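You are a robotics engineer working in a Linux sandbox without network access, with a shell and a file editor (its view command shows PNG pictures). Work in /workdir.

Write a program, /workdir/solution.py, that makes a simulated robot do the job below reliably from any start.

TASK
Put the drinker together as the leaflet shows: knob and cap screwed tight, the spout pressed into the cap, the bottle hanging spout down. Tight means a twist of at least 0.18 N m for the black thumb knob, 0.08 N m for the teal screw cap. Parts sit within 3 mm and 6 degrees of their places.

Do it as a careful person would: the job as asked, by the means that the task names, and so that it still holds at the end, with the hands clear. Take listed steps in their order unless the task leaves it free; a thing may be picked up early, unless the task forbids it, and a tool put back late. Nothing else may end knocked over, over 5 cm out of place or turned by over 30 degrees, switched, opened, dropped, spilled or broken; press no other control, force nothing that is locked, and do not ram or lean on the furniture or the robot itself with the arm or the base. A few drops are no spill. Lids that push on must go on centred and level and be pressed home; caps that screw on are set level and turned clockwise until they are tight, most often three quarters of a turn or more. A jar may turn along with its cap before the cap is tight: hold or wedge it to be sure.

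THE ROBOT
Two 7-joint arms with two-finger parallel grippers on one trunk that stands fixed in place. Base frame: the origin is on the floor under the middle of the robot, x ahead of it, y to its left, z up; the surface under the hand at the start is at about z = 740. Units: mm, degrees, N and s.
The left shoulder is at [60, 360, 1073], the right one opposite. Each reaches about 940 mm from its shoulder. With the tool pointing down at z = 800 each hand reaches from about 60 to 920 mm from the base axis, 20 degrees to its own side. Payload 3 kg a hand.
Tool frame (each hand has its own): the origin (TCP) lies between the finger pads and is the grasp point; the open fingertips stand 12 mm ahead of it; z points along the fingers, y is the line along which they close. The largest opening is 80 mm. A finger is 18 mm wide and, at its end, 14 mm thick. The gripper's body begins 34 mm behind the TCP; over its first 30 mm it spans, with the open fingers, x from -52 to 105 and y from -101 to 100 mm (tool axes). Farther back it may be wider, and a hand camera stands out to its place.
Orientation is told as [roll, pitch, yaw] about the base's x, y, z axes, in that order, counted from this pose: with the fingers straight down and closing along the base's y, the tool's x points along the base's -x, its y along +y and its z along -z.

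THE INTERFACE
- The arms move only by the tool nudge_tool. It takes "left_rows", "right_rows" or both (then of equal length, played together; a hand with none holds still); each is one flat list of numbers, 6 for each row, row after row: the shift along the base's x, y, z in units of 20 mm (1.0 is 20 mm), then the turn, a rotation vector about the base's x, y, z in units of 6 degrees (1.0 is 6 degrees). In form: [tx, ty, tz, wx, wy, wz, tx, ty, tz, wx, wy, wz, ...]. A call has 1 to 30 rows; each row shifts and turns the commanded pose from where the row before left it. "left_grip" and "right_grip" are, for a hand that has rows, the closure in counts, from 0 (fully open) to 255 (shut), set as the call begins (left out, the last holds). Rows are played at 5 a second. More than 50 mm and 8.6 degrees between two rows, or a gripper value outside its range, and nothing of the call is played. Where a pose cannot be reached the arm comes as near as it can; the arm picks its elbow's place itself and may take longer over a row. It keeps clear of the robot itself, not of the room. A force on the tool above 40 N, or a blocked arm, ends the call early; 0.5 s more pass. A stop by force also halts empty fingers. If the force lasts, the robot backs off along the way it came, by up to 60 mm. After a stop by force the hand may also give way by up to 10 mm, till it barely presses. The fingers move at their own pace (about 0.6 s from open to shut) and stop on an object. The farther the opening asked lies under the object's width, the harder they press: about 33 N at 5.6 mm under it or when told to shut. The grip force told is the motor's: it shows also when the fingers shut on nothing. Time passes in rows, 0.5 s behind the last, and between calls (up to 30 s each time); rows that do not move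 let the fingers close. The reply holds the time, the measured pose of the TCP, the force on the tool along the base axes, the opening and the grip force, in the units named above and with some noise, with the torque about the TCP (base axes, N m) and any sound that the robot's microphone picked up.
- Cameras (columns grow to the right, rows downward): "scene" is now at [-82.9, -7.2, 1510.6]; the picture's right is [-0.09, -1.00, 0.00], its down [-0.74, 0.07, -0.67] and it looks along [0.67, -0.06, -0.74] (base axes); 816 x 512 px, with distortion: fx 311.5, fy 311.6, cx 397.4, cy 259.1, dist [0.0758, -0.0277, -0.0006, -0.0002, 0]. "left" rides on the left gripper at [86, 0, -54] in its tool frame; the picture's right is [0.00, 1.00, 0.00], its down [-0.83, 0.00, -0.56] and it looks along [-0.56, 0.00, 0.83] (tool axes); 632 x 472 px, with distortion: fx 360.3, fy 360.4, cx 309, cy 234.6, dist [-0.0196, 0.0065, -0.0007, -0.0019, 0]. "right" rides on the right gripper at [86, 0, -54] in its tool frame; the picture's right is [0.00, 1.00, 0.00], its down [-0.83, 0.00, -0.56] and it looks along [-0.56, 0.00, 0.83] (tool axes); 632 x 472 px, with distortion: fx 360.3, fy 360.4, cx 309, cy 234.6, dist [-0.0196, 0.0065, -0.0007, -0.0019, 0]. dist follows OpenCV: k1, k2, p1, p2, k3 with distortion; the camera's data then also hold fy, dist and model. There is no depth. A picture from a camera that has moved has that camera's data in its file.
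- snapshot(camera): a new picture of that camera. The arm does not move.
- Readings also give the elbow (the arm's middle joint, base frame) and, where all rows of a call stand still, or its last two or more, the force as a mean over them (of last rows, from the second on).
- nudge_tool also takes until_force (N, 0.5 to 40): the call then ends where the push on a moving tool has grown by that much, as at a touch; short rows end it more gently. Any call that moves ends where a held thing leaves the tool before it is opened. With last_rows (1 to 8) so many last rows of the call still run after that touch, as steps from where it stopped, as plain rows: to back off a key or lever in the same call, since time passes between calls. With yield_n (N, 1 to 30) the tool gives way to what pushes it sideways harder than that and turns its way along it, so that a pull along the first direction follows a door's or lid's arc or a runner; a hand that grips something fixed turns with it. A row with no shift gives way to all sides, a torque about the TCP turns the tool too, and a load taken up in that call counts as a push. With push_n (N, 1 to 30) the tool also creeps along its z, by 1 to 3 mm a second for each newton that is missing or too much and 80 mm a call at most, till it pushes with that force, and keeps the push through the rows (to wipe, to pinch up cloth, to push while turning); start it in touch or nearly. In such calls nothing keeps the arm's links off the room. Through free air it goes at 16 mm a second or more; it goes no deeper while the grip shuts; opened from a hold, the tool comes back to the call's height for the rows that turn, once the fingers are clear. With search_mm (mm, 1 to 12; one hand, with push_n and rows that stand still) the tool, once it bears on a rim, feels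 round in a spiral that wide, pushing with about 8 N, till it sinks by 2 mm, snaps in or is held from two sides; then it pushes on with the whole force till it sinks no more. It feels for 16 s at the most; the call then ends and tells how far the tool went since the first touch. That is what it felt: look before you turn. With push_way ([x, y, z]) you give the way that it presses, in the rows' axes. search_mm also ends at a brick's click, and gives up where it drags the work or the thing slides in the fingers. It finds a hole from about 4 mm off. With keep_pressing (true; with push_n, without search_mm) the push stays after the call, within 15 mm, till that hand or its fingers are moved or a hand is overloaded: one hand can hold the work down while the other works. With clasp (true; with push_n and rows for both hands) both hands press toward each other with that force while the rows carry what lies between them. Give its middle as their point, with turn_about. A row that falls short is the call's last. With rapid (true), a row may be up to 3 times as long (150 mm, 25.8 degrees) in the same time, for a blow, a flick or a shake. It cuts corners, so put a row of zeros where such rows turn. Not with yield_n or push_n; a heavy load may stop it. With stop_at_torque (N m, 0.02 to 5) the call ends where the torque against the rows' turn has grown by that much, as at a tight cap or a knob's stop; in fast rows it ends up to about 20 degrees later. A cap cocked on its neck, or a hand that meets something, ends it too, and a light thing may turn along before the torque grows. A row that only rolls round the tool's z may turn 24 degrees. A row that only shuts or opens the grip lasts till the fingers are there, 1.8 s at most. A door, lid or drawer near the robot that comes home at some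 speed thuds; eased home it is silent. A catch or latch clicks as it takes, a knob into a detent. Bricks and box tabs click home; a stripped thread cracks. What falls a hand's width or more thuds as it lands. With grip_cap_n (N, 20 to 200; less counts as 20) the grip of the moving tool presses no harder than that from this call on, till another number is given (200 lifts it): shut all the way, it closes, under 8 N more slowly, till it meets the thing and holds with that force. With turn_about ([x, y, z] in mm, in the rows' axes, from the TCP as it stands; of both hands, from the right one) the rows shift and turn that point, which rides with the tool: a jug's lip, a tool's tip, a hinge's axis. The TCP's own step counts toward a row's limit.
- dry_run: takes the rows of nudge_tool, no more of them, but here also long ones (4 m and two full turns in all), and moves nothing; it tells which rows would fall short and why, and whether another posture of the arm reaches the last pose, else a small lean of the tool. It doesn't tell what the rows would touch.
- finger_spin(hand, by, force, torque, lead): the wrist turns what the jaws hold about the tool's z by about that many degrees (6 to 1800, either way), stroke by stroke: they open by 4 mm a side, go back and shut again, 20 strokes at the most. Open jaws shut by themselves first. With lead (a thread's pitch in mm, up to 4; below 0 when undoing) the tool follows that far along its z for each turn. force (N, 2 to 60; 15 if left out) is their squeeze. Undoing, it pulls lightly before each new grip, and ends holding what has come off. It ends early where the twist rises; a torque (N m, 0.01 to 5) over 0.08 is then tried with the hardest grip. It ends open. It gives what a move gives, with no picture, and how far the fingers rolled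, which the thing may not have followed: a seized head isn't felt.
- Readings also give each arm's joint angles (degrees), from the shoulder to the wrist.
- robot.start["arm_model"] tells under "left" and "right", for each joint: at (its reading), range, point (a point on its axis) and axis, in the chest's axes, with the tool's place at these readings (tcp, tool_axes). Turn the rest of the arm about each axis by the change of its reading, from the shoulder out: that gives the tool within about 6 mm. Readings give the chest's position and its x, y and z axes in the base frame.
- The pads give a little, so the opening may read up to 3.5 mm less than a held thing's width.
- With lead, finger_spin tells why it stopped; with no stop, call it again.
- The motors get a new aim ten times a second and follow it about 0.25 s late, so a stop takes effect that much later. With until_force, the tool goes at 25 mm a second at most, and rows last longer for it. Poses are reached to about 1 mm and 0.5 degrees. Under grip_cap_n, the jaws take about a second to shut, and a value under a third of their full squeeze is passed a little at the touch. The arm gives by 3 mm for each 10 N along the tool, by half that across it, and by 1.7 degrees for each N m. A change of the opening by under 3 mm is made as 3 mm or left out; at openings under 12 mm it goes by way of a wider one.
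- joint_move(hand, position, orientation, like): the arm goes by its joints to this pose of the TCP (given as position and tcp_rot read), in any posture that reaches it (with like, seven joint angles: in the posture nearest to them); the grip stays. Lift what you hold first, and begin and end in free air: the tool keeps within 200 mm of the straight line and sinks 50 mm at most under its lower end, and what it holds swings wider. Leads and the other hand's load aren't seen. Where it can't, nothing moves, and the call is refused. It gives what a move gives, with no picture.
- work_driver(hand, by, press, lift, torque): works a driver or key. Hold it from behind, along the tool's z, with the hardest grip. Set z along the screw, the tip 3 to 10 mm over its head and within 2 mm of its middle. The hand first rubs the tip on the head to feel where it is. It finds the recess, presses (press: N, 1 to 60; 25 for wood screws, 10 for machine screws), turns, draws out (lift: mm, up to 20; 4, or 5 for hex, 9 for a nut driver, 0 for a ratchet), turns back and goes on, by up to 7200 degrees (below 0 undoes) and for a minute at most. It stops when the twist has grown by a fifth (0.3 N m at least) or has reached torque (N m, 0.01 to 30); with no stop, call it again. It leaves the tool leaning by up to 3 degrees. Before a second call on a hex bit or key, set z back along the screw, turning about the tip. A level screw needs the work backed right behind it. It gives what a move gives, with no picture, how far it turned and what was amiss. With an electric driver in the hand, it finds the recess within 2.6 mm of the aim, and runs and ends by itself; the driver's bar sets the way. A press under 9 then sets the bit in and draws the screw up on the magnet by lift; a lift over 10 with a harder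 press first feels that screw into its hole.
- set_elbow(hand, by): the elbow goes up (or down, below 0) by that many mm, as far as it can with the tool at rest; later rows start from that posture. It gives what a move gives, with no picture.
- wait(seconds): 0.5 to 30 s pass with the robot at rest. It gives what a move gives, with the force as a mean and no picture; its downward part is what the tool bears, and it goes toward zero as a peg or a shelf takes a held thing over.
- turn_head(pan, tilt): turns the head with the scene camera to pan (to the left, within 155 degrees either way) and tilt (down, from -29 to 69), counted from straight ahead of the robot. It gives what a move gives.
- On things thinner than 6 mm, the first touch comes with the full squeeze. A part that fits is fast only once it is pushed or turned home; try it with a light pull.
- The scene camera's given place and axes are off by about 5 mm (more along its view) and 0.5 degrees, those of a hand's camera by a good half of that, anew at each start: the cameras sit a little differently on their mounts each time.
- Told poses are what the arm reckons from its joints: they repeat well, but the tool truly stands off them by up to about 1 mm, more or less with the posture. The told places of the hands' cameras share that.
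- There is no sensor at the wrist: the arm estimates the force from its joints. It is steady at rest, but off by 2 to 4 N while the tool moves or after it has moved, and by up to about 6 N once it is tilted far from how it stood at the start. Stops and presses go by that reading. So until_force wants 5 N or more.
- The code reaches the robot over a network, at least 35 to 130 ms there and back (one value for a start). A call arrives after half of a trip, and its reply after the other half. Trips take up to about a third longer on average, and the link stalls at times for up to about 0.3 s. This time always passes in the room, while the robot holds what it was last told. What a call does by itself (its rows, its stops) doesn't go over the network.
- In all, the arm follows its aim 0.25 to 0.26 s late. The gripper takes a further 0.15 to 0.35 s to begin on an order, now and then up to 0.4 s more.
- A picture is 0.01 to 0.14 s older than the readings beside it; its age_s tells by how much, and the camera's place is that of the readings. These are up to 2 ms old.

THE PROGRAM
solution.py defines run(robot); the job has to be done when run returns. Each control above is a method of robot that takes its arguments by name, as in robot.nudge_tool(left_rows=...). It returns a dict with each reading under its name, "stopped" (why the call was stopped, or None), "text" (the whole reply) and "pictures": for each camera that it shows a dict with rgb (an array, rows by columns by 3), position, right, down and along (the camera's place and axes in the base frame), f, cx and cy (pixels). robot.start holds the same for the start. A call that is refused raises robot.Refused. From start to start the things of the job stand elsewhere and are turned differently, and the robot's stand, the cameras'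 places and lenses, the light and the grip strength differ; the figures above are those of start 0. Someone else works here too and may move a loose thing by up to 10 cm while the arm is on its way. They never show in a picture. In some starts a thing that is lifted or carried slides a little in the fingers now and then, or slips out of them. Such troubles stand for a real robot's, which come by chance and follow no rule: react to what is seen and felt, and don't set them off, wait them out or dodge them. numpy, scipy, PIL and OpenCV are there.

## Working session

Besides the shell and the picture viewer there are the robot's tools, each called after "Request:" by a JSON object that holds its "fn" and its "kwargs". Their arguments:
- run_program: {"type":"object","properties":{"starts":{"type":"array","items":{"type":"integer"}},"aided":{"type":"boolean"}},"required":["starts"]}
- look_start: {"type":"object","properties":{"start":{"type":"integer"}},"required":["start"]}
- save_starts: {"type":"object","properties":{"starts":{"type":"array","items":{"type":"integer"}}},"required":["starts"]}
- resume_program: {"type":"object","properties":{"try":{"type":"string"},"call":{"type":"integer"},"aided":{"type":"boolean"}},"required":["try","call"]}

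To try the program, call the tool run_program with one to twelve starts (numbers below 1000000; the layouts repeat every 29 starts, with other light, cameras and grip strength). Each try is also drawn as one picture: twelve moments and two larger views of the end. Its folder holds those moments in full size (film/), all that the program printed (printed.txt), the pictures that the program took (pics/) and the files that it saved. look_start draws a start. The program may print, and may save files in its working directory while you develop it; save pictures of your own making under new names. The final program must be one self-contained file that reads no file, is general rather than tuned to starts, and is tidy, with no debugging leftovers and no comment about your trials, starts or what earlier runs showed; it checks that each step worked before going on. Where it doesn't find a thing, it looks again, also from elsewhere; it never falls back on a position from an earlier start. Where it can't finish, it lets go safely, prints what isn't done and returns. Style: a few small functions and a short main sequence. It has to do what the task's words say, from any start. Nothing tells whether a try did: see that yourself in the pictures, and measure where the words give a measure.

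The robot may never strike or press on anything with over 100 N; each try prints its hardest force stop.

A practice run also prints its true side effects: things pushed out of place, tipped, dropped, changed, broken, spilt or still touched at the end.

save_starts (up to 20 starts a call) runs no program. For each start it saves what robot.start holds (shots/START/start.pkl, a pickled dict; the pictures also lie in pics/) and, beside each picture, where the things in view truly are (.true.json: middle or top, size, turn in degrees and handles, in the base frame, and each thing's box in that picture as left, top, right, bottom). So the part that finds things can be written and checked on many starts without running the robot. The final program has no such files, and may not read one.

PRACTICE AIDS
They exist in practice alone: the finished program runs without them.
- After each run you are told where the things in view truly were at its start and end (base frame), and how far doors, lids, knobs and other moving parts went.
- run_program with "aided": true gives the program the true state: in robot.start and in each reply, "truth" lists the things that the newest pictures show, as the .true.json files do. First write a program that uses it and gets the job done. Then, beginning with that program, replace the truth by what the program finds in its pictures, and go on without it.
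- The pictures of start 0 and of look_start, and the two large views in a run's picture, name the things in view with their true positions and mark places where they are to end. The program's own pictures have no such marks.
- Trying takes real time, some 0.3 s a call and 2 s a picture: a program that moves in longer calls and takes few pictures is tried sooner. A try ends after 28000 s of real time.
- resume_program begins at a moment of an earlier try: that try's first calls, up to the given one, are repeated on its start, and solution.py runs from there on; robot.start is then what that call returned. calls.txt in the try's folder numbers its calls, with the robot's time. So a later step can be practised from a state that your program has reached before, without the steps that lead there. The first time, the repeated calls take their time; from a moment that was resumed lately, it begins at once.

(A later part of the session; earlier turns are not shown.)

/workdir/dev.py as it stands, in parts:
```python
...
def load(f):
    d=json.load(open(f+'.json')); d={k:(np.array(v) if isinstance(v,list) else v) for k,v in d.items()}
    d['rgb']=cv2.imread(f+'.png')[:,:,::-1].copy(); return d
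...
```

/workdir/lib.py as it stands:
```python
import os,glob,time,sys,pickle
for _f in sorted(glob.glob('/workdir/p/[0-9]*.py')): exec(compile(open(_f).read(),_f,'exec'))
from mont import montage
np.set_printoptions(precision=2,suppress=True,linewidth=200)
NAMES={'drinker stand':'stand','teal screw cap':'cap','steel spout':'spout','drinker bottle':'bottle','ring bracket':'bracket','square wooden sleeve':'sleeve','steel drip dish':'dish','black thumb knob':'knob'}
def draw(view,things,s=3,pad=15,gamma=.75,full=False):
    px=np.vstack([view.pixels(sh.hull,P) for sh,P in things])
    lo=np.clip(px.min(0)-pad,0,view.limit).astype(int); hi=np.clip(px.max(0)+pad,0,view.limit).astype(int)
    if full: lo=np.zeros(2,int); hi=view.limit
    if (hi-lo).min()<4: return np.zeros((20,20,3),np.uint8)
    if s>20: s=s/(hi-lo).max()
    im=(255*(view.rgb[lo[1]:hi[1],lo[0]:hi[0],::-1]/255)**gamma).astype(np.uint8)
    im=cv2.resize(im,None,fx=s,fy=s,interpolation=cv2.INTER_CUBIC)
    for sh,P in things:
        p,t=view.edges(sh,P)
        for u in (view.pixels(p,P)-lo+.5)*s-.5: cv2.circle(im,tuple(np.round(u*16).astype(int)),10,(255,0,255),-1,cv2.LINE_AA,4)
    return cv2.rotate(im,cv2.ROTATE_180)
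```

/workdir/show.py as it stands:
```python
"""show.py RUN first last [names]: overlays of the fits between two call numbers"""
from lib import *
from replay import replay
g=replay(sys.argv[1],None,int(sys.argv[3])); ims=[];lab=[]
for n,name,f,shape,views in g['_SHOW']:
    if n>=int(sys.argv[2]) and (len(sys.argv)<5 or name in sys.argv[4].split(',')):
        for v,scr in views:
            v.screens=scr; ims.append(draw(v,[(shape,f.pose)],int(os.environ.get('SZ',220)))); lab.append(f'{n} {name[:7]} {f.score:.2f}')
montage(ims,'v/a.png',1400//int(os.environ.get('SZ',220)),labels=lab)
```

Request:
{"fn": "run_program", "kwargs": {"starts": [0,28,30,32], "aided": true}}

```text
start 0: the program ran to its end; ended at 263 s after 157 calls; force stops 0; side effects: drinker holder is still touched; picture: runs/015_start0/film.png
truly, at the start (base frame, mm): steel drip dish middle [686.0, 183.0, 764.0], turned -135.0 degrees; square wooden sleeve middle [541.0, 263.0, 785.0], turned 131.0 degrees; ring bracket middle [526.0, 190.0, 773.0], turned 78.0 degrees; drinker bottle middle [448.0, -219.0, 807.0], turned 101.0 degrees; black thumb knob middle [688.0, -54.0, 765.0], turned 35.0 degrees; teal screw cap middle [631.0, -295.0, 769.0], turned 88.0 degrees; steel spout middle [590.0, -360.0, 765.0], turned -142.0 degrees; drinker stand middle [573.0, -40.0, 814.0], turned -90.0 degrees; drinker kit board middle [573.0, -40.0, 759.0], turned -90.0 degrees; drinker leaflet middle [875.0, -82.0, 873.0], turned -96.0 degrees
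truly, at the end (base frame, mm): steel drip dish middle [557.0, -39.0, 778.0], turned 164.0 degrees; square wooden sleeve middle [611.0, -40.0, 799.0], turned -88.0 degrees; ring bracket middle [543.0, 187.0, 993.0], turned 0.0 degrees; drinker bottle middle [448.0, -219.0, 807.0], turned 101.0 degrees; black thumb knob middle [688.0, -54.0, 765.0], turned 35.0 degrees; teal screw cap middle [631.0, -295.0, 769.0], turned 88.0 degrees; steel spout middle [591.0, -361.0, 765.0], turned -52.0 degrees; drinker stand middle [573.0, -40.0, 814.0], turned -90.0 degrees; drinker kit board middle [573.0, -40.0, 759.0], turned -90.0 degrees; drinker leaflet middle [875.0, -82.0, 873.0], turned -96.0 degrees
solution.py:1164: UserWarning: Gimbal lock detected. Setting third angle to zero since it is not possible to uniquely determine all angles.
  arm.travel(tool)
e 1214, in fetch
    rearrange(cell, name)
    ~~~~~~~~~^^^^^^^^^^^^
  File "solution.py", line 1202, in rearrange
    taker = meet(take(cell, name, way), [grasp for grasp in PARTS[name].grasps if grasp.pose[2, 2] < -0.8])
  File "solution.py", line 1183, in meet
    close_in(taker, name, best.grasp, best.pose, [2, 2, 2, 1, 1, 1])
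    ~~~~~~~~^^^^^^^^^^^^^^^^^^^^^^^^^^^^^^^^^^^^^^^^^^^^^^^^^^^^^^^^
  File "solution.py", line 1077, in close_in
    raise Trouble(f"the fingers did not close on the {name} as they should")
<run_path>.Trouble: the fingers did not close on the bracket as they should

real 327s cpu 40s

start 28: the program ran to its end; ended at 11 s after 13 calls; force stops 0; side effects: none; picture: runs/015_start28/film.png
truly, at the start (base frame, mm): steel drip dish middle [611.0, 73.0, 764.0], turned 146.0 degrees; square wooden sleeve middle [493.0, 10.0, 785.0], turned -45.0 degrees; ring bracket middle [451.0, 208.0, 773.0], turned 88.0 degrees; drinker bottle middle [653.0, -281.0, 807.0], turned -20.0 degrees; black thumb knob middle [667.0, -19.0, 765.0], turned -112.0 degrees; teal screw cap middle [599.0, -358.0, 769.0], turned 122.0 degrees; steel spout middle [405.0, -312.0, 765.0], turned 30.0 degrees; drinker stand middle [523.0, -90.0, 814.0], turned -90.0 degrees; drinker kit board middle [523.0, -90.0, 759.0], turned -90.0 degrees; drinker leaflet middle [817.0, -5.0, 873.0], turned -96.0 degrees
truly, at the end (base frame, mm): steel drip dish middle [611.0, 73.0, 764.0], turned 146.0 degrees; square wooden sleeve middle [493.0, 10.0, 785.0], turned -45.0 degrees; ring bracket middle [451.0, 208.0, 773.0], turned 88.0 degrees; drinker bottle middle [653.0, -281.0, 807.0], turned -20.0 degrees; black thumb knob middle [667.0, -19.0, 765.0], turned -112.0 degrees; teal screw cap middle [599.0, -358.0, 769.0], turned 122.0 degrees; steel spout middle [405.0, -312.0, 765.0], turned 30.0 degrees
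Traceback (most recent call last):
  File "solution.py", line 1323, in run
    try: _run(_R)
         ~~~~^^^^
  File "solution.py", line 1243, in run
    get_bearings(cell)
    ~~~~~~~~~~~~^^^^^^
  File "solution.py", line 933, in get_bearings
    cell.set_board(look_round(cell))
                   ~~~~~~~~~~^^^^^^
  File "solution.py", line 913, in look_round
    raise Trouble("the board was not found")
<run_path>.Trouble: the board was not found

real 15s cpu 1s

start 30: the program ran to its end; ended at 247 s after 142 calls; force stops 0; side effects: drinker holder is still touched; picture: runs/015_start30/film.png
truly, at the start (base frame, mm): steel drip dish middle [434.0, 132.0, 764.0], turned 58.0 degrees; square wooden sleeve middle [404.0, -116.0, 785.0], turned -90.0 degrees; ring bracket middle [592.0, 301.0, 766.0], turned -96.0 degrees; drinker bottle middle [461.0, -187.0, 807.0], turned -41.0 degrees; black thumb knob middle [619.0, -47.0, 765.0], turned -31.0 degrees; teal screw cap middle [388.0, 47.0, 769.0], turned 22.0 degrees; steel spout middle [658.0, -209.0, 765.0], turned 23.0 degrees; drinker stand middle [523.0, -40.0, 814.0], turned -90.0 degrees; drinker kit board middle [523.0, -40.0, 759.0], turned -90.0 degrees; drinker leaflet middle [832.0, -20.0, 873.0], turned -96.0 degrees
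truly, at the end (base frame, mm): steel drip dish middle [508.0, -39.0, 778.0], turned 38.0 degrees; square wooden sleeve middle [561.0, -40.0, 799.0], turned -90.0 degrees; ring bracket middle [591.0, 299.0, 766.0], turned -95.0 degrees; drinker bottle middle [461.0, -187.0, 807.0], turned -41.0 degrees; black thumb knob middle [619.0, -47.0, 765.0], turned -31.0 degrees; teal screw cap middle [388.0, 47.0, 769.0], turned 22.0 degrees; steel spout middle [657.0, -207.0, 765.0], turned 112.0 degrees; drinker stand middle [523.0, -40.0, 814.0], turned -90.0 degrees; drinker kit board middle [523.0, -40.0, 759.0], turned -90.0 degrees; drinker leaflet middle [832.0, -20.0, 873.0], turned -96.0 degrees
_X,70,STUD_TOP)
    ~~~~~^^^^^^^^^^^^^^^^^^^^^^^^^^^^^^^^^^^
  File "solution.py", line 1235, in mount
    arm = fetch(cell, name, cell.stand @ shift(x, 0, z))
  File "solution.py", line 1213, in fetch
    return take(cell, name, way)
  File "solution.py", line 1086, in take
    close_in(arm, name, grasp, tool, [2, 2, 0.7, 0.5, 0.5, 3])
    ~~~~~~~~^^^^^^^^^^^^^^^^^^^^^^^^^^^^^^^^^^^^^^^^^^^^^^^^^^
  File "solution.py", line 1077, in close_in
    raise Trouble(f"the fingers did not close on the {name} as they should")
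<run_path>.Trouble: the fingers did not close on the bracket as they should

real 300s cpu 35s

start 32: the program ran to its end; ended at 221 s after 136 calls; force stops 0; side effects: drinker holder is still touched; picture: runs/015_start32/film.png
truly, at the start (base frame, mm): steel drip dish middle [539.0, 148.0, 764.0], turned -56.0 degrees; square wooden sleeve middle [716.0, 201.0, 785.0], turned 78.0 degrees; ring bracket middle [647.0, 248.0, 766.0], turned -171.0 degrees; drinker bottle middle [628.0, -274.0, 807.0], turned -95.0 degrees; black thumb knob middle [537.0, 214.0, 765.0], turned 21.0 degrees; teal screw cap middle [639.0, -88.0, 769.0], turned 65.0 degrees; steel spout middle [427.0, -85.0, 765.0], turned 138.0 degrees; drinker stand middle [573.0, 10.0, 814.0], turned -90.0 degrees; drinker kit board middle [573.0, 10.0, 759.0], turned -90.0 degrees; drinker leaflet middle [871.0, -5.0, 873.0], turned -83.0 degrees
truly, at the end (base frame, mm): steel drip dish middle [555.0, 12.0, 780.0], turned -56.0 degrees; square wooden sleeve middle [611.0, 10.0, 799.0], turned 90.0 degrees; ring bracket middle [647.0, 247.0, 766.0], turned -171.0 degrees; drinker bottle middle [628.0, -274.0, 807.0], turned -95.0 degrees; black thumb knob middle [537.0, 214.0, 765.0], turned 21.0 degrees; teal screw cap middle [639.0, -88.0, 769.0], turned 65.0 degrees; steel spout middle [428.0, -84.0, 765.0], turned 50.0 degrees; drinker stand middle [573.0, 10.0, 814.0], turned -90.0 degrees; drinker kit board middle [573.0, 10.0, 759.0], turned -90.0 degrees; drinker leaflet middle [871.0, -5.0, 873.0], turned -83.0 degrees
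_X,70,STUD_TOP)
    ~~~~~^^^^^^^^^^^^^^^^^^^^^^^^^^^^^^^^^^^
  File "solution.py", line 1235, in mount
    arm = fetch(cell, name, cell.stand @ shift(x, 0, z))
  File "solution.py", line 1213, in fetch
    return take(cell, name, way)
  File "solution.py", line 1086, in take
    close_in(arm, name, grasp, tool, [2, 2, 0.7, 0.5, 0.5, 3])
    ~~~~~~~~^^^^^^^^^^^^^^^^^^^^^^^^^^^^^^^^^^^^^^^^^^^^^^^^^^
  File "solution.py", line 1077, in close_in
    raise Trouble(f"the fingers did not close on the {name} as they should")
<run_path>.Trouble: the fingers did not close on the bracket as they should

real 263s cpu 34s
```

```bash
cd /workdir && cut -c1-230 runs/015_start0/trace.txt | sed -n '1,400p' | grep -v "snapshot\|wait {" | tail -175
```

```text
   #45 85s joint r [ 519.6 -420.5 1106.4] [ 0.   0.1 -0.1] F [ 0.1 -0.2 -1.4] M [-0.15, 0.13, 0.1] op 70.6  
   #46 87s joint l [667.6 210.1 909.9] [ -0.2   5.  -60. ] F [ 2.   0.5 -0.1] M [-0.03, 0.27, 0.28] op 69.8  
   #49 92s joint l [718.1 180.4 909.4] [  0.2   4.9 179.9] F [1.4 0.8 1.3] M [-0.23, 0.18, 0.13] op 69.8  
 judge dish n1 v2 score 0.32 err [-0.4 -0.2  1.3] tilt 0/0 at [686. 183. 764.] 0.1s
 judge dish n1 v2 score 0.36 err [ 0.4 -1.5 -0.8] tilt 180/0 at [686. 183. 764.] 0.1s
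 judge dish n1 v2 score 0.42 err [ 0.3 -0.3 -0.3] tilt 0/0 at [686. 183. 764.] 0.0s
 judge dish n1 v2 score 0.45 err [ 0.2 -0.1  0.2] tilt 0/0 at [686. 183. 764.] 0.1s
 judge dish n1 v2 score 0.47 err [ 0.2 -0.1  0.2] tilt 180/0 at [686. 183. 764.] 0.1s
 plan dish left cost 14.1 w39 at [ 0.8  0.  15.9] dir [-0.3  0.  -1. ] 6.7s
   #52 99s nudge l [718.1 180.4 909.4] [  0.2   4.9 180. ] F [1.4 0.6 1.2] M [-0.2, 0.19, 0.13] op 49.0 {'left_grip': 98} 
   #53 103s joint l [685.9 182.  891.2] [  0.   15.  -73.2] F [3.8 0.8 0.8] M [-0.14, 0.24, 0.23] op 49.0  
   #54 104s joint l [686.6 182.1 802.8] [  0.   15.1 -73.3] F [ 1.7 -2.3  0.3] M [0.28, 0.19, 0.29] op 49.0  
 judge dish n1 v1 score 0.42 err [ 0.4 -0.5 -0.2] tilt 0/0 at [686. 183. 764.] 0.2s
   #57 106s joint l [686.5 181.8 794.7] [  0.   15.  -73.2] F [ 0.6 -0.4  0.4] M [0.06, 0.07, 0.23] op 49.0  
   #58 108s nudge l [686.3 181.5 772.6] [  0.   15.  -73.2] F [ 0.1  0.5 -0.2] M [0.05, 0.04, 0.16] op 49.0 {'until_force': 8} 
   #59 110s nudge l [686.3 181.4 772.7] [  0.   15.  -73.3] F [ 0.3  0.8 -0.6] M [0.06, 0.08, 0.16] op 38.2 {'left_grip': 255} 
   #60 111s nudge l [686.7 181.6 802.2] [  0.   15.  -73.2] F [ 1.7 -0.1 -0.3] M [-0.04, 0.24, 0.07] op 38.2  
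 judge dish n8 v1 score 0.35 err [ 0.7 -1.6 -1.4] tilt 1/0 at [686. 183. 794.] 0.3s
 in hand dish: origin [-4.4 -0.  16. ] change [-1.  -0.   0.4] turn [ 0.1 -1.   0.1]
   #63 114s nudge l [686.1 182.4 890.7] [ -0.1  15.  -73.2] F [ 2.2 -1.5 -1.1] M [-0.03, 0.37, 0.12] op 38.2  
   #64 116s joint l [556.4 -40.1 891.3] [  -0.2   16.  -135.2] F [1.6 0.9 1.5] M [-0.02, 0.21, 0.17] op 38.2  
   #65 117s joint l [556.6 -40.9 810.8] [  -0.1   16.  -135. ] F [ 4.1 -0.1  1.5] M [-0.07, 0.48, 0.34] op 38.2  
 judge dish n8 v1 score 0.27 err [-1.7 -1.8 -1.3] tilt 1/1 at [558. -39. 802.] 0.4s
 in hand dish: origin [-5.1  0.  16.4] change [-0.8  0.   0.4] turn [-0.3 -0.4 -0.2]
 judge stand n1 v1 score 0.45 err [-0.3  0.1  1.1] tilt 0/0 at [573. -40. 814.] 0.1s
   #68 119s joint l [556.4 -39.7 807.9] [  -0.5   16.3 -135.1] F [ 4.1 -1.1  1.2] M [0.01, 0.49, 0.36] op 38.2  
 judge dish n8 v1 score 0.28 err [-1.9 -1.  -2.1] tilt 0/1 at [558. -39. 800.] 0.4s
 in hand dish: origin [-5.3  0.  16.5] change [-0.2  0.   0.1] turn [-0.3 -0.1 -0.2]
 judge stand n1 v1 score 0.45 err [-0.4  0.1  0.6] tilt 0/0 at [573. -40. 814.] 0.1s
   #71 122s joint l [556.4 -39.8 808.1] [  -0.5   16.3 -135.1] F [ 4.2 -1.1  1.2] M [0.02, 0.5, 0.37] op 38.2  
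   #72 124s nudge l [557.7 -40.3 789.2] [  -0.4   16.3 -135.1] F [ 2.3 -0.4  0.7] M [-0.03, 0.3, 0.27] op 38.2 {'until_force': 6} stopped in row 9 (left hand): the force on the tool changed by as much as was asked; the commanded p
   #73 125s nudge l [556.7 -39.9 788.9] [  -0.4   16.3 -135.1] F [1.4 0.2 0.1] M [-0.02, 0.2, 0.2] op 49.0 {'left_grip': 98} 
   #74 127s nudge l [557.1 -39.4 818.7] [  -0.5   16.3 -135.1] F [ 1.3  0.  -0.3] M [-0.08, 0.17, 0.08] op 49.0  
 judge dish n2 v1 score 0.35 err [-0.  -1.1 -1.1] tilt 2/0 at [557. -39. 778.] 0.1s
   #77 129s nudge l [557.2 -39.8 891.2] [  -0.5   16.3 -135.1] F [3.  0.1 0.6] M [-0.17, 0.31, 0.24] op 49.0  
   #78 132s joint l [ 610.7  139.8 1143.9] [-0.2 21.8 -0.1] F [ 0.3 -1.5  0.3] M [0.26, -0.06, -0.07] op 49.0  
   #81 136s joint r [ 610.2 -220.3 1143.8] [-0.1 21.7  0. ] F [ 0.4 -2.3 -1.5] M [0.13, 0.37, -0.11] op 70.6  
 judge bracket n1 v2 score 0.54 err [0.3 1.1 1.6] tilt 6/0 at [526. 190. 773.] 0.3s
 judge sleeve n1 v2 score 0.34 err [-0.4 -0.7 -0.3] tilt 0/0 at [541. 263. 785.] 0.1s
 judge sleeve n1 v2 score 0.35 err [-0.4 -0.7 -0.3] tilt 0/0 at [541. 263. 785.] 0.1s
 judge sleeve n1 v2 score 0.35 err [-0.4 -0.7 -0.3] tilt 0/0 at [541. 263. 785.] 0.1s
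 judge sleeve n1 v2 score 0.19 err [-0.3 -3.9 -0.3] tilt 0/0 at [541. 263. 785.] 0.1s
 judge bottle n1 v2 score 0.43 err [ 0.  -1.2  2.7] tilt 1/0 at [ 448. -219.  807.] 0.1s
 judge knob n1 v2 score 0.60 err [-0.6 -0.2  0.5] tilt 2/0 at [688. -54. 765.] 0.1s
 judge cap n1 v2 score 0.68 err [-1.  -0.4  2. ] tilt 3/0 at [ 631. -295.  769.] 0.1s
 judge spout n1 v2 score 0.65 err [-1.1  0.2  2.3] tilt 86/90 at [ 591. -361.  765.] 0.0s
   #84 140s joint r [ 519.7 -420.9 1106.7] [-0.2  0.  -0.2] F [ 0.  -0.7  0.6] M [-0.04, 0.09, 0.08] op 70.6  
   #85 143s joint l [523.7 291.8 928.4] [  0.3   5.  -60.1] F [1.2 0.6 0.1] M [-0.01, 0.12, 0.1] op 49.0  
   #88 148s joint l [574.2 262.3 928.4] [  0.   5. 180.] F [ 3.5 -0.6  0.1] M [-0.08, 0.64, 0.16] op 49.0  
 judge sleeve n1 v2 score 0.67 err [0.  0.  0.3] tilt 0/0 at [541. 263. 785.] 0.1s
 judge sleeve n1 v2 score 0.67 err [0.  0.  0.3] tilt 0/0 at [541. 263. 785.] 0.1s
 judge sleeve n1 v2 score 0.67 err [0.  0.  0.3] tilt 0/0 at [541. 263. 785.] 0.1s
 judge sleeve n1 v2 score 0.67 err [0.  0.  0.3] tilt 0/0 at [541. 263. 785.] 0.1s
 judge sleeve n1 v2 score 0.31 err [-2.2 -2.4 -0.4] tilt 0/0 at [541. 263. 785.] 0.1s
 judge sleeve n1 v2 score 0.28 err [-1.  -2.5 -0.3] tilt 0/0 at [541. 263. 785.] 0.1s
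 judge sleeve n1 v2 score 0.27 err [-2.8 -3.6 -0.3] tilt 0/0 at [541. 263. 785.] 0.1s
 judge sleeve n1 v2 score 0.18 err [-3.1 -3.8 -0.4] tilt 0/0 at [541. 263. 785.] 0.1s
 judge sleeve n1 v2 score 0.67 err [0.  0.  0.3] tilt 0/0 at [541. 263. 785.] 0.1s
 judge sleeve n1 v2 score 0.67 err [0.  0.  0.3] tilt 0/0 at [541. 263. 785.] 0.1s
 judge sleeve n1 v2 score 0.67 err [0.  0.  0.3] tilt 0/0 at [541. 263. 785.] 0.1s
 judge sleeve n1 v2 score 0.67 err [0.  0.  0.3] tilt 0/0 at [541. 263. 785.] 0.1s
 judge sleeve n1 v2 score 0.38 err [-0.8 -0.6 -0.2] tilt 0/0 at [541. 263. 785.] 0.1s
 judge sleeve n1 v2 score 0.27 err [ 1.1  0.8 -0.2] tilt 0/0 at [541. 263. 785.] 0.1s
 judge sleeve n1 v2 score 0.17 err [-0.5 -1.  -0.3] tilt 0/0 at [541. 263. 785.] 0.1s
 plan sleeve left cost 9.8 w24 at [ 2.6  0.  48.5] dir [-0.9  0.  -0.5] 1.7s
   #91 153s nudge l [574.1 262.4 928.4] [   0.    5. -180.] F [ 3.5 -0.6  0.1] M [-0.07, 0.63, 0.16] op 34.2 {'left_grip': 146} 
   #92 154s nudge l [574.3 262.6 951.2] [   0.    5. -180.] F [2.2 0.4 0. ] M [-0.1, 0.34, 0.11] op 34.2  
   #93 160s joint l [542.5 265.  951.4] [-0.3 60.  40.9] F [1.9 0.3 0.8] M [0.12, -0.05, -0.13] op 34.2  
   #94 161s joint l [542.8 264.1 835.9] [-0.5 60.1 40.6] F [ 3.  -1.5  1.9] M [0.4, 0.02, -0.21] op 34.2  
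 judge sleeve n1 v1 score 0.34 err [ 0.  -0.4 -0.2] tilt 0/0 at [541. 263. 785.] 0.1s
   #97 163s joint l [542.7 264.3 826.8] [-0.5 59.9 41.2] F [2.1 0.  1.3] M [0.28, 0.01, -0.16] op 34.2  
   #98 165s nudge l [542.8 264.4 805.3] [-0.5 60.  41.2] F [ 2.7 -0.2  0.9] M [0.12, -0.04, -0.18] op 34.2 {'until_force': 8} 
   #99 166s nudge l [542.8 264.4 805.2] [-0.4 60.  41.2] F [ 2.5 -0.1  1.2] M [0.12, -0.02, -0.15] op 23.4 {'left_grip': 255} 
   #100 167s nudge l [542.9 264.4 834.6] [-0.4 60.  41.2] F [ 1.9 -0.1  2.5] M [0.25, -0.16, -0.28] op 23.4  
 judge sleeve n8 v1 score 0.38 err [ 0.3 -0.2 -0.3] tilt 0/0 at [541. 263. 814.] 0.3s
 in hand sleeve: origin [-41.3  -0.   26.5] change [-0.6 -0.   0. ] turn [-0.1  0.1  0.1]
   #103 171s nudge l [542.8 264.5 991.7] [-0.1 59.9 41.6] F [ 2.2 -1.3 -0.3] M [-0.03, 0.22, -0.15] op 23.4  
   #104 175s joint l [608.3 -40.2 992. ] [   0.4   59.7 -179.5] F [3.4 1.5 0.1] M [-0.08, 0.37, 0.25] op 23.4  
   #105 176s joint l [608.7 -39.7 932.7] [   0.5   59.7 -179.4] F [ 3.4  1.6 -0.7] M [-0.27, 0.03, 0.13] op 23.4  
 judge sleeve n8 v1 score 0.31 err [-0.2  0.1 -0.5] tilt 0/0 at [611. -40. 911.] 0.4s
 in hand sleeve: origin [-41.4   0.   26.6] change [-0.1  0.1  0. ] turn [ 0.  -0.1 -0.1]
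 judge stand n1 v1 score 0.28 err [-1.3 -0.5 -0.4] tilt 0/0 at [573. -40. 814.] 0.0s
   #108 179s joint l [607.1 -40.4 927.6] [  -0.1   60.  -179.6] F [2.6 0.5 0.2] M [-0.17, 0.13, 0.19] op 23.4  
 judge sleeve n8 v1 score 0.31 err [-0.3 -0.3 -0.8] tilt 0/0 at [610. -40. 907.] 0.4s
 in hand sleeve: origin [-41.5   0.   26.7] change [-0.1 -0.   0.1] turn [-0.1  0.1  0.1]
 judge stand n1 v1 score 0.30 err [-2.4 -0.1  0. ] tilt 0/0 at [573. -40. 814.] 0.0s
   #111 181s joint l [606.7 -38.9 928.6] [  -0.1   60.  -178.2] F [1.2 1.2 0.8] M [-0.32, 0.05, 0.06] op 23.8  
   #112 183s nudge l [606.4 -39.5 906.4] [   0.    59.9 -178.1] F [3.6 0.2 0.9] M [-0.16, 0.2, 0.4] op 23.8 {'until_force': 6} stopped in row 8 (left hand): the force on the tool changed by as much as was asked; the commanded pose
   #113 193s nudge l [608.5 -39.7 826.8] [   0.1   60.  -178.2] F [3.2 0.  1.1] M [-0.19, 0.43, 0.49] op 23.8 {'push_n': 10, 'push_way': [-0.0, -0.0, -1.0], 'search_mm': 4} the left tool went since the first touch: [2.1, 0.0, -79.
   #114 194s nudge l [608.5 -39.8 819.4] [   0.    60.  -178.2] F [3.6 0.9 5.4] M [-0.23, 0.48, 0.46] op 23.8 {'until_force': 6} 
   #115 195s nudge l [608.4 -39.8 817.8] [   0.    60.  -178.2] F [2.5 0.5 3. ] M [-0.26, 0.47, 0.39] op 34.6 {'left_grip': 146} 
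   #116 197s nudge l [608.3 -39.9 847.4] [   0.    60.  -178.2] F [ 2.5 -0.7 -1.1] M [-0.01, 0.19, 0.55] op 34.6  
 judge sleeve n2 v1 score 0.43 err [ 0.   0.2 -0.4] tilt 0/0 at [611. -40. 799.] 0.2s
   #119 199s nudge l [608.3 -39.7 911.3] [   0.    60.  -178.3] F [3.7 1.3 0.3] M [-0.17, 0.22, 0.21] op 34.6  
   #120 203s joint l [ 610.5  140.  1144. ] [ 0.1 21.8  0.1] F [ 2.9 -0.9  0.1] M [0.13, 0.42, -0.05] op 34.6  
   #123 206s joint r [ 610.1 -220.  1143.5] [-0.2 21.8  0. ] F [ 1.1 -1.1  0.1] M [0.13, 0.48, 0.01] op 70.6  
 judge bracket n1 v2 score 0.03 err [-14.   72.1   2.4] tilt 4/180 at [541. 117. 773.] 0.3s
 judge bracket n1 v2 score 0.47 err [-0.7  0.3 -0.7] tilt 179/180 at [541. 117. 773.] 0.1s
 judge bracket n1 v2 score 0.26 err [-1.2  0.5 -1.1] tilt 3/180 at [541. 117. 773.] 0.1s
 judge bracket n1 v2 score 0.16 err [-35.9  37.1   5.9] tilt 88/180 at [541. 117. 773.] 0.1s
 judge bracket n1 v2 score 0.12 err [-25.6  39.6   6.2] tilt 87/180 at [541. 117. 773.] 0.1s
 judge bracket n1 v2 score 0.14 err [-16.2  39.5   5.8] tilt 90/180 at [541. 117. 773.] 0.1s
 judge bracket n1 v2 score 0.15 err [-40.5  35.3   6.1] tilt 90/180 at [541. 117. 773.] 0.1s
 judge bracket n1 v2 score 0.13 err [-23.6  41.2  -3.4] tilt 25/180 at [541. 117. 773.] 0.1s
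 judge bracket n1 v2 score 0.10 err [-34.   37.1  -3.2] tilt 23/180 at [541. 117. 773.] 0.1s
 judge bottle n1 v2 score 0.45 err [-0.1 -0.7  2.2] tilt 1/0 at [ 448. -219.  807.] 0.1s
 judge knob n1 v2 score 0.61 err [-0.6  0.3 -0.1] tilt 2/0 at [688. -54. 765.] 0.1s
 judge cap n1 v2 score 0.64 err [-0.5 -0.5  2. ] tilt 4/0 at [ 631. -295.  769.] 0.1s
 judge spout n1 v2 score 0.67 err [-1.   0.3  2.4] tilt 86/90 at [ 591. -361.  765.] 0.1s
   #126 212s joint r [ 519.6 -419.9 1107. ] [-0.1  0.2  0.1] F [ 0.6 -1.5  0.1] M [0.13, 0.19, 0.11] op 70.6  
   #127 214s joint l [523.  146.3 916.2] [  0.1   4.8 -60. ] F [ 2.1 -1.8  0.8] M [0.15, 0.27, 0.26] op 34.6  
   #130 219s joint l [574.5 117.5 916.1] [   0.1    4.7 -179.9] F [1.8 1.2 1.4] M [-0.15, 0.21, 0.29] op 34.6  
 judge bracket n1 v2 score 0.62 err [-0.1  0.1 -0.2] tilt 180/180 at [541. 117. 773.] 0.1s
 judge bracket n1 v2 score 0.62 err [-0.1  0.1 -0.2] tilt 180/180 at [541. 117. 773.] 0.1s
 judge bracket n1 v2 score 0.29 err [-2.9  2.  -8.5] tilt 21/180 at [541. 117. 773.] 0.1s
 judge bracket n1 v2 score 0.19 err [-5.5  3.4 -4. ] tilt 24/180 at [541. 117. 773.] 0.1s
 judge bracket n1 v2 score 0.33 err [-1.6 -3.4 -0.3] tilt 180/180 at [541. 117. 773.] 0.1s
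 judge bracket n1 v2 score 0.17 err [-3.5  6.3  0.9] tilt 29/180 at [541. 117. 773.] 0.1s
 judge bracket n1 v2 score 0.17 err [-4.2  7.2 -4. ] tilt 21/180 at [541. 117. 773.] 0.1s
 judge bracket n1 v2 score 0.14 err [-10.2  10.4  -0.3] tilt 5/180 at [541. 117. 773.] 0.1s
 judge bracket n1 v2 score 0.61 err [-0.1  0.1 -0.2] tilt 180/180 at [541. 117. 773.] 0.1s
 judge bracket n1 v2 score 0.26 err [-2.1  1.9 -7.1] tilt 20/180 at [541. 117. 773.] 0.1s
 judge bracket n1 v2 score 0.19 err [ 1.7 -1.1 -4.1] tilt 24/180 at [541. 117. 773.] 0.1s
 judge bracket n1 v2 score 0.18 err [ 3.3  5.  -3.6] tilt 25/180 at [541. 117. 773.] 0.1s
 judge bracket n1 v2 score 0.21 err [3.9 1.7 2.4] tilt 29/180 at [541. 117. 773.] 0.1s
 judge bracket n1 v2 score 0.16 err [ 8.2 -0.2 -0.4] tilt 1/180 at [541. 117. 773.] 0.1s
 judge bracket n1 v2 score 0.16 err [ 1.7  2.2 -3.8] tilt 23/180 at [541. 117. 773.] 0.1s
 plan bracket None 0.0s
 plan bracket None 0.0s
 plan bracket left cost 25.9 w24 at [-2.1  0.   6.9] dir [0.7 0.  0.7] 6.1s
   #133 229s nudge l [574.6 117.4 916.2] [   0.1    4.8 -179.8] F [1.8 0.9 1.4] M [-0.13, 0.21, 0.3] op 34.6 {'left_grip': 146} 
   #134 230s nudge l [574.2 117.4 931.9] [   0.1    4.8 -179.8] F [ 4.3 -1.   0.4] M [0.14, 0.48, 0.16] op 34.6  
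   #135 234s joint l [512.8 130.7 931.4] [  0.3  45.1 -27.3] F [ 1.5 -2.4  0.3] M [0.13, 0.14, -0.04] op 34.6  
   #136 236s joint l [513.6 131.1 812.1] [  0.2  45.3 -27.3] F [ 4.5 -1.3  0.1] M [0.01, 0.26, 0.13] op 34.6  
 judge bracket n1 v1 score 0.47 err [-0.2  0.2 -0.5] tilt 180/180 at [541. 117. 773.] 0.1s
   #139 238s joint l [513.6 130.9 803.3] [  0.2  45.1 -27.3] F [ 4.7 -0.4 -0.8] M [-0.04, 0.33, 0.21] op 34.6  
   #140 240s nudge l [513.7 131.  781.6] [  0.2  45.1 -27.3] F [ 2.4 -1.1 -2.1] M [-0.01, 0.25, 0.09] op 34.6 {'until_force': 8} 
   #141 241s nudge l [514.1 131.2 782.1] [  0.2  45.1 -27.3] F [ 3.  -0.4  1.5] M [-0.05, 0.14, 0.05] op 23.8 {'left_grip': 255} 
   #142 242s nudge l [513.2 131.4 811.3] [  0.2  45.2 -27.3] F [ 1.  -2.1 -1.5] M [0.18, 0.22, 0.05] op 23.8  
 judge bracket n8 v1 score 0.44 err [ 0.8 -0.4 -0.5] tilt 179/179 at [541. 117. 802.] 0.4s
 in hand bracket: origin [ 5.  -0.  -3.7] change [-1.3 -0.  -0.3] turn [-0.3 -0.4 -0.1]
   #145 245s nudge l [513.7 131.5 911.3] [  0.2  44.9 -27.4] F [ 4.8 -1.5 -0.5] M [0.09, 0.43, 0.15] op 23.8  
   #146 248s joint l [ 542.7  169.8 1022. ] [-6.5 90.  83.3] F [ 2.7 -0.7  0.2] M [-0.04, 0.11, -0.17] op 23.4  
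 judge bracket n8 v1 score 0.43 err [-0.1 -0.4 -0.7] tilt 135/136 at [543. 186. 993.] 0.3s
 in hand bracket: origin [ 5.  -0.  -3.7] change [-0.1 -0.  -0. ] turn [0.  0.1 0. ]
   #149 252s nudge r [ 519.9 -419.9 1106.8] [-0.2  0.2  0.1] F [ 1.1 -0.8  0.2] M [0.09, 0.28, 0.05] op 46.4 {'right_grip': 108} 
   #150 256s joint r [ 541.8   37.8 1011.4] [179.7  74.7  89.4] F [-3.1  0.3  1.7] M [-0.56, 0.25, -0.11] op 46.4  
   #151 257s joint r [541.4  38.  960. ] [179.2  74.7  88.9] F [-2.6 -1.8  0.8] M [-0.37, 0.16, -0.15] op 46.4  
   #152 258s joint r [542.9 114.9 981.4] [179.5  74.7  89.3] F [-2.3 -1.8 -0.2] M [-0.39, 0.17, -0.17] op 46.4  
 judge bracket n1 v1 score 0.72 err [-0.4  0.7 -0.4] tilt 136/136 at [543. 186. 993.] 0.2s
   #155 260s joint r [542.4 143.1 988. ] [179.4  74.3  89. ] F [-2.8 -0.8 -1.4] M [-0.24, 0.08, -0.16] op 46.4  
   #156 262s nudge r [542.1 163.6 994.7] [179.4  74.2  89. ] F [-2.2  0.8  0.1] M [-0.38, 0.17, -0.13] op 46.4 {'until_force': 8} 
   #157 263s nudge r [542.  163.7 994.7] [-179.8   74.2   90.2] F [-4.   1.3  1.2] M [-0.41, 0.18, 0.08] op 28.1 {'right_grip': 255} 
!! TROUBLE the fingers did not close on the bracket as they should
Traceback (most recent call last):
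  File "solution.py", line 1323, in run
    try: _run(_R)
         ~~~~^^^^
  File "solution.py", line 1246, in run
    mount(cell,'bracket',POST_X,70,STUD_TOP)
    ~~~~~^^^^^^^^^^^^^^^^^^^^^^^^^^^^^^^^^^^
  File "solution.py", line 1235, in mount
    arm = fetch(cell, name, cell.stand @ shift(x, 0, z))
  File "solution.py", line 1214, in fetch
    rearrange(cell, name)
    ~~~~~~~~~^^^^^^^^^^^^
  File "solution.py", line 1202, in rearrange
    taker = meet(take(cell, name, way), [grasp for grasp in PARTS[name].grasps if grasp.pose[2, 2] < -0.8])
  File "solution.py", line 1183, in meet
    close_in(taker, name, best.grasp, best.pose, [2, 2, 2, 1, 1, 1])
    ~~~~~~~~^^^^^^^^^^^^^^^^^^^^^^^^^^^^^^^^^^^^^^^^^^^^^^^^^^^^^^^^
  File "solution.py", line 1077, in close_in
    raise Trouble(f"the fingers did not close on the {name} as they should")
<run_path>.Trouble: the fingers did not close on the bracket as they should
```

View /workdir/runs/015_start0/film.png

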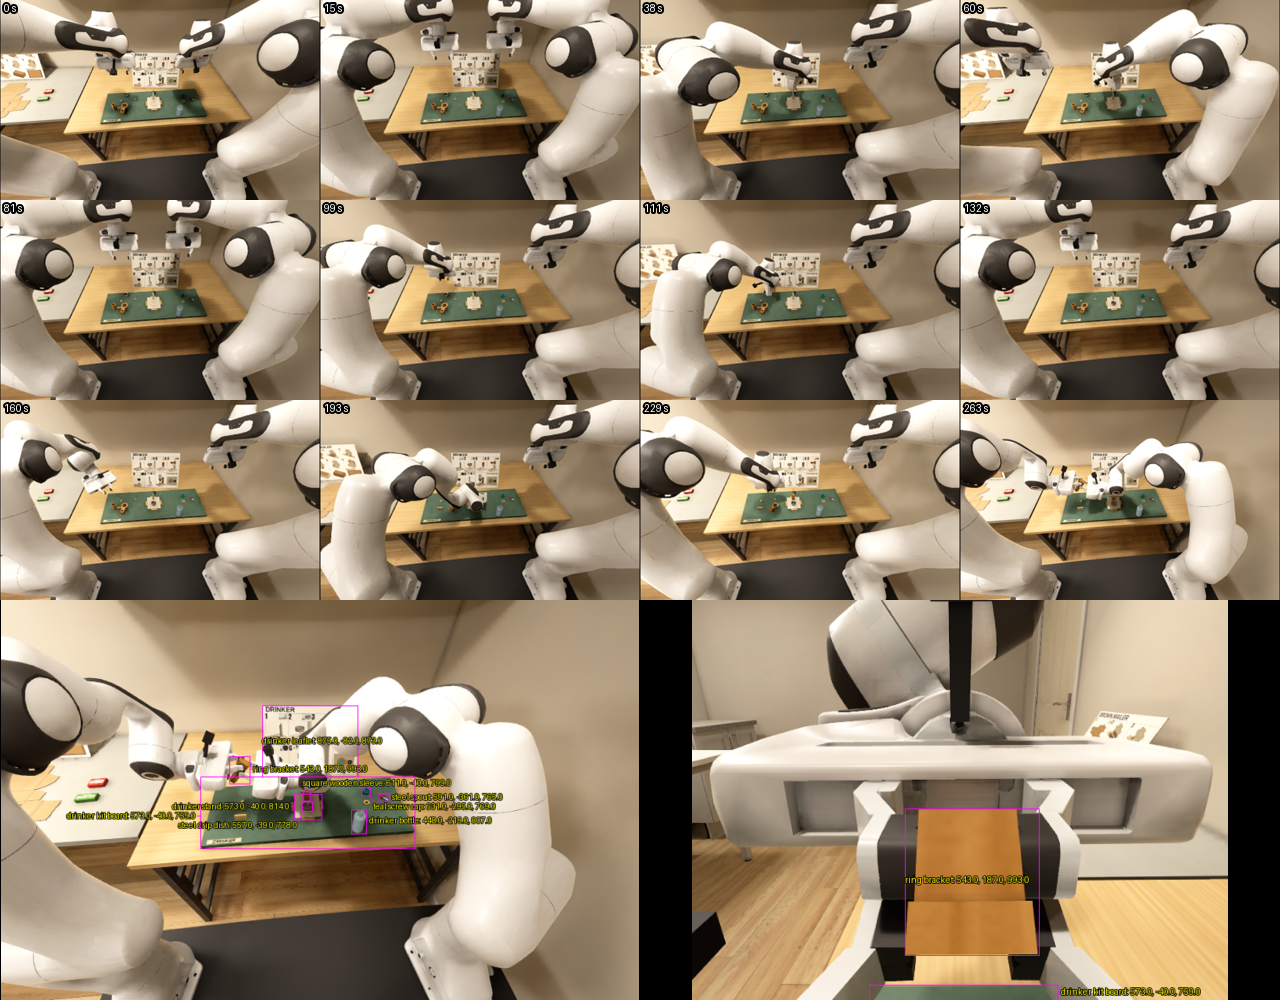

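```bash
cd /workdir && ls runs/015_start0/film runs/015_start0 && python3 - <<'EOF'
from data import *
log=pickle.load(open('runs/015_start0/log.pkl','rb'))
last=None
for i,(n,k,r) in enumerate(log):
    if isinstance(r,str): continue
    for t in r.get('truth') or []:
        if t['name']=='ring bracket':
            s=(tuple(t['centre']),t['tilt'])
            if s!=last: print(i,n,r.get('time_s'),t)
            last=s
    if 'heard' in r['text'] or 'sound' in r['text']: print(i,r['text'][-200:])
EOF
grep -v "snapshot\|wait {" runs/015_start30/trace.txt | cut -c1-250 | tail -22;  grep -v "snapshot\|wait {" runs/015_start32/trace.txt | cut -c1-250 | tail -22
```

```text
runs/015_start0:
calls.txt
film
film.png
log.pkl
pics
printed.txt
solution.py
trace.txt

runs/015_start0/film:
00_0s.png
01_15s.png
02_38s.png
03_60s.png
04_81s.png
05_99s.png
06_111s.png
07_132s.png
08_160s.png
09_193s.png
10_229s.png
11_263s.png
0 start 0.0 {'name': 'ring bracket', 'centre': [526.0, 190.0, 773.0], 'size': [52.0, 94.0, 32.0], 'yaw': 78.0, 'tilt': 0, 'foot_top_z': [757.0, 789.0]}
94 joint_move 160.8 {'name': 'ring bracket', 'centre': [526.0, 184.0, 773.0], 'size': [52.0, 94.0, 32.0], 'yaw': 78.0, 'tilt': 0, 'foot_top_z': [757.0, 789.0]}
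95 wait 161.9 {'name': 'ring bracket', 'centre': [541.0, 117.0, 773.0], 'size': [52.0, 94.0, 32.0], 'yaw': -117.0, 'tilt': 180, 'foot_top_z': [757.0, 789.0]}
141 nudge_tool 240.8 {'name': 'ring bracket', 'centre': [542.0, 116.0, 773.0], 'size': [52.0, 94.0, 32.0], 'yaw': -118.0, 'tilt': 179, 'foot_top_z': [757.0, 790.0]}
142 nudge_tool 242.0 {'name': 'ring bracket', 'centre': [541.0, 117.0, 802.0], 'size': [52.0, 94.0, 32.0], 'yaw': -118.0, 'tilt': 179, 'foot_top_z': [786.0, 819.0]}
145 nudge_tool 245.2 {'name': 'ring bracket', 'centre': [542.0, 117.0, 903.0], 'size': [52.0, 94.0, 32.0], 'yaw': -118.0, 'tilt': 179, 'foot_top_z': [886.0, 919.0]}
146 joint_move 248.1 {'name': 'ring bracket', 'centre': [543.0, 186.0, 993.0], 'size': [52.0, 94.0, 32.0], 'yaw': -1.0, 'tilt': 136, 'foot_top_z': [949.0, 1037.0]}
152 joint_move 257.9 {'name': 'ring bracket', 'centre': [543.0, 187.0, 993.0], 'size': [52.0, 94.0, 32.0], 'yaw': 0.0, 'tilt': 136, 'foot_top_z': [949.0, 1037.0]}
153 wait 258.9 {'name': 'ring bracket', 'centre': [543.0, 186.0, 993.0], 'size': [52.0, 94.0, 32.0], 'yaw': 0.0, 'tilt': 136, 'foot_top_z': [949.0, 1037.0]}
157 nudge_tool 263.1 {'name': 'ring bracket', 'centre': [543.0, 187.0, 993.0], 'size': [52.0, 94.0, 32.0], 'yaw': 0.0, 'tilt': 136, 'foot_top_z': [949.0, 1037.0]}
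   #140 244s joint l [602.3 300.4 806.5] [  0.  -17.8  -5.8] F [ 0.3 -0.6 -0.2] M [-0.03, -0.03, 0.12] op 36.0  
   #141 246s nudge l [602.3 299.5 784.6] [  0.  -17.8  -5.8] F [0.4 0.3 0.4] M [-0.09, -0.07, 0.17] op 36.0 {'until_force': 8} 
   #142 247s nudge l [602.3 299.5 784.5] [  0.  -17.8  -5.8] F [0.3 0.3 0.1] M [-0.1, -0.12, 0.14] op 28.1 {'left_grip': 255} 
!! TROUBLE the fingers did not close on the bracket as they should
Traceback (most recent call last):
  File "solution.py", line 1323, in run
    try: _run(_R)
         ~~~~^^^^
  File "solution.py", line 1246, in run
    mount(cell,'bracket',POST_X,70,STUD_TOP)
    ~~~~~^^^^^^^^^^^^^^^^^^^^^^^^^^^^^^^^^^^
  File "solution.py", line 1235, in mount
    arm = fetch(cell, name, cell.stand @ shift(x, 0, z))
  File "solution.py", line 1213, in fetch
    return take(cell, name, way)
  File "solution.py", line 1086, in take
    close_in(arm, name, grasp, tool, [2, 2, 0.7, 0.5, 0.5, 3])
    ~~~~~~~~^^^^^^^^^^^^^^^^^^^^^^^^^^^^^^^^^^^^^^^^^^^^^^^^^^
  File "solution.py", line 1077, in close_in
    raise Trouble(f"the fingers did not close on the {name} as they should")
<run_path>.Trouble: the fingers did not close on the bracket as they should

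   #134 218s joint l [648.9 236.8 807.2] [  0.3 -18.1 -81.4] F [ 1.1 -2.1  1.7] M [0.16, 0.16, -0.06] op 34.5  
   #135 220s nudge l [648.8 236.7 784.7] [  0.3 -18.1 -81.3] F [-1.  -2.4  0.8] M [0.1, -0.12, 0.01] op 34.5 {'until_force': 8} 
   #136 221s nudge l [649.6 236.9 784.9] [  0.4 -18.1 -81.5] F [ 1.6 -2.3  0.2] M [0.07, -0.15, -0.11] op 28.0 {'left_grip': 255} 
!! TROUBLE the fingers did not close on the bracket as they should
Traceback (most recent call last):
  File "solution.py", line 1323, in run
    try: _run(_R)
         ~~~~^^^^
  File "solution.py", line 1246, in run
    mount(cell,'bracket',POST_X,70,STUD_TOP)
    ~~~~~^^^^^^^^^^^^^^^^^^^^^^^^^^^^^^^^^^^
  File "solution.py", line 1235, in mount
    arm = fetch(cell, name, cell.stand @ shift(x, 0, z))
  File "solution.py", line 1213, in fetch
    return take(cell, name, way)
  File "solution.py", line 1086, in take
    close_in(arm, name, grasp, tool, [2, 2, 0.7, 0.5, 0.5, 3])
    ~~~~~~~~^^^^^^^^^^^^^^^^^^^^^^^^^^^^^^^^^^^^^^^^^^^^^^^^^^
  File "solution.py", line 1077, in close_in
    raise Trouble(f"the fingers did not close on the {name} as they should")
<run_path>.Trouble: the fingers did not close on the bracket as they should
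```

```bash
cd /workdir && SZ=450 python3 show.py runs/015_start0 126 160 bracket >/dev/null; python3 - <<'EOF'
import cv2
im=cv2.imread('/workdir/v/a.png'); print(im.shape)
cv2.imwrite('/workdir/v/b.png',im[-920:])
EOF
grep -v "wait {" runs/015_start28/trace.txt | cut -c1-200 | head -20
```

```text
(5400, 1350, 3)
   #1 2s joint l [ 450.1  400.1 1107.1] [0.  0.1 0.2] F [-1.5 -1.   0.3] M [0.24, -0.02, 0.07] op 80.0  
   #2 3s joint r [ 449.8 -400.4 1107.1] [ 0.1  0.  -0.1] F [-0.4  1.4  0.1] M [0.05, 0.05, 0.1] op 80.0  
   #3 snapshot {'camera': 'scene'}
   #4 turn_head {'pan': 0, 'tilt': 45}
   #5 snapshot {'camera': 'scene'}
   #6 turn_head {'pan': 25, 'tilt': 45}
   #7 snapshot {'camera': 'scene'}
   #8 turn_head {'pan': -25, 'tilt': 45}
   #9 snapshot {'camera': 'scene'}
   #10 turn_head {'pan': 0, 'tilt': 30}
   #11 snapshot {'camera': 'scene'}
   #12 turn_head {'pan': 0, 'tilt': 60}
   #13 snapshot {'camera': 'scene'}
!! TROUBLE the board was not found
Traceback (most recent call last):
  File "solution.py", line 1323, in run
    try: _run(_R)
         ~~~~^^^^
  File "solution.py", line 1243, in run
    get_bearings(cell)/workdir/runs/015_start0/solution.py:1164: UserWarning: Gimbal lock detected. Setting third angle to zero since it is not possible to uniquely determine all angles.
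```

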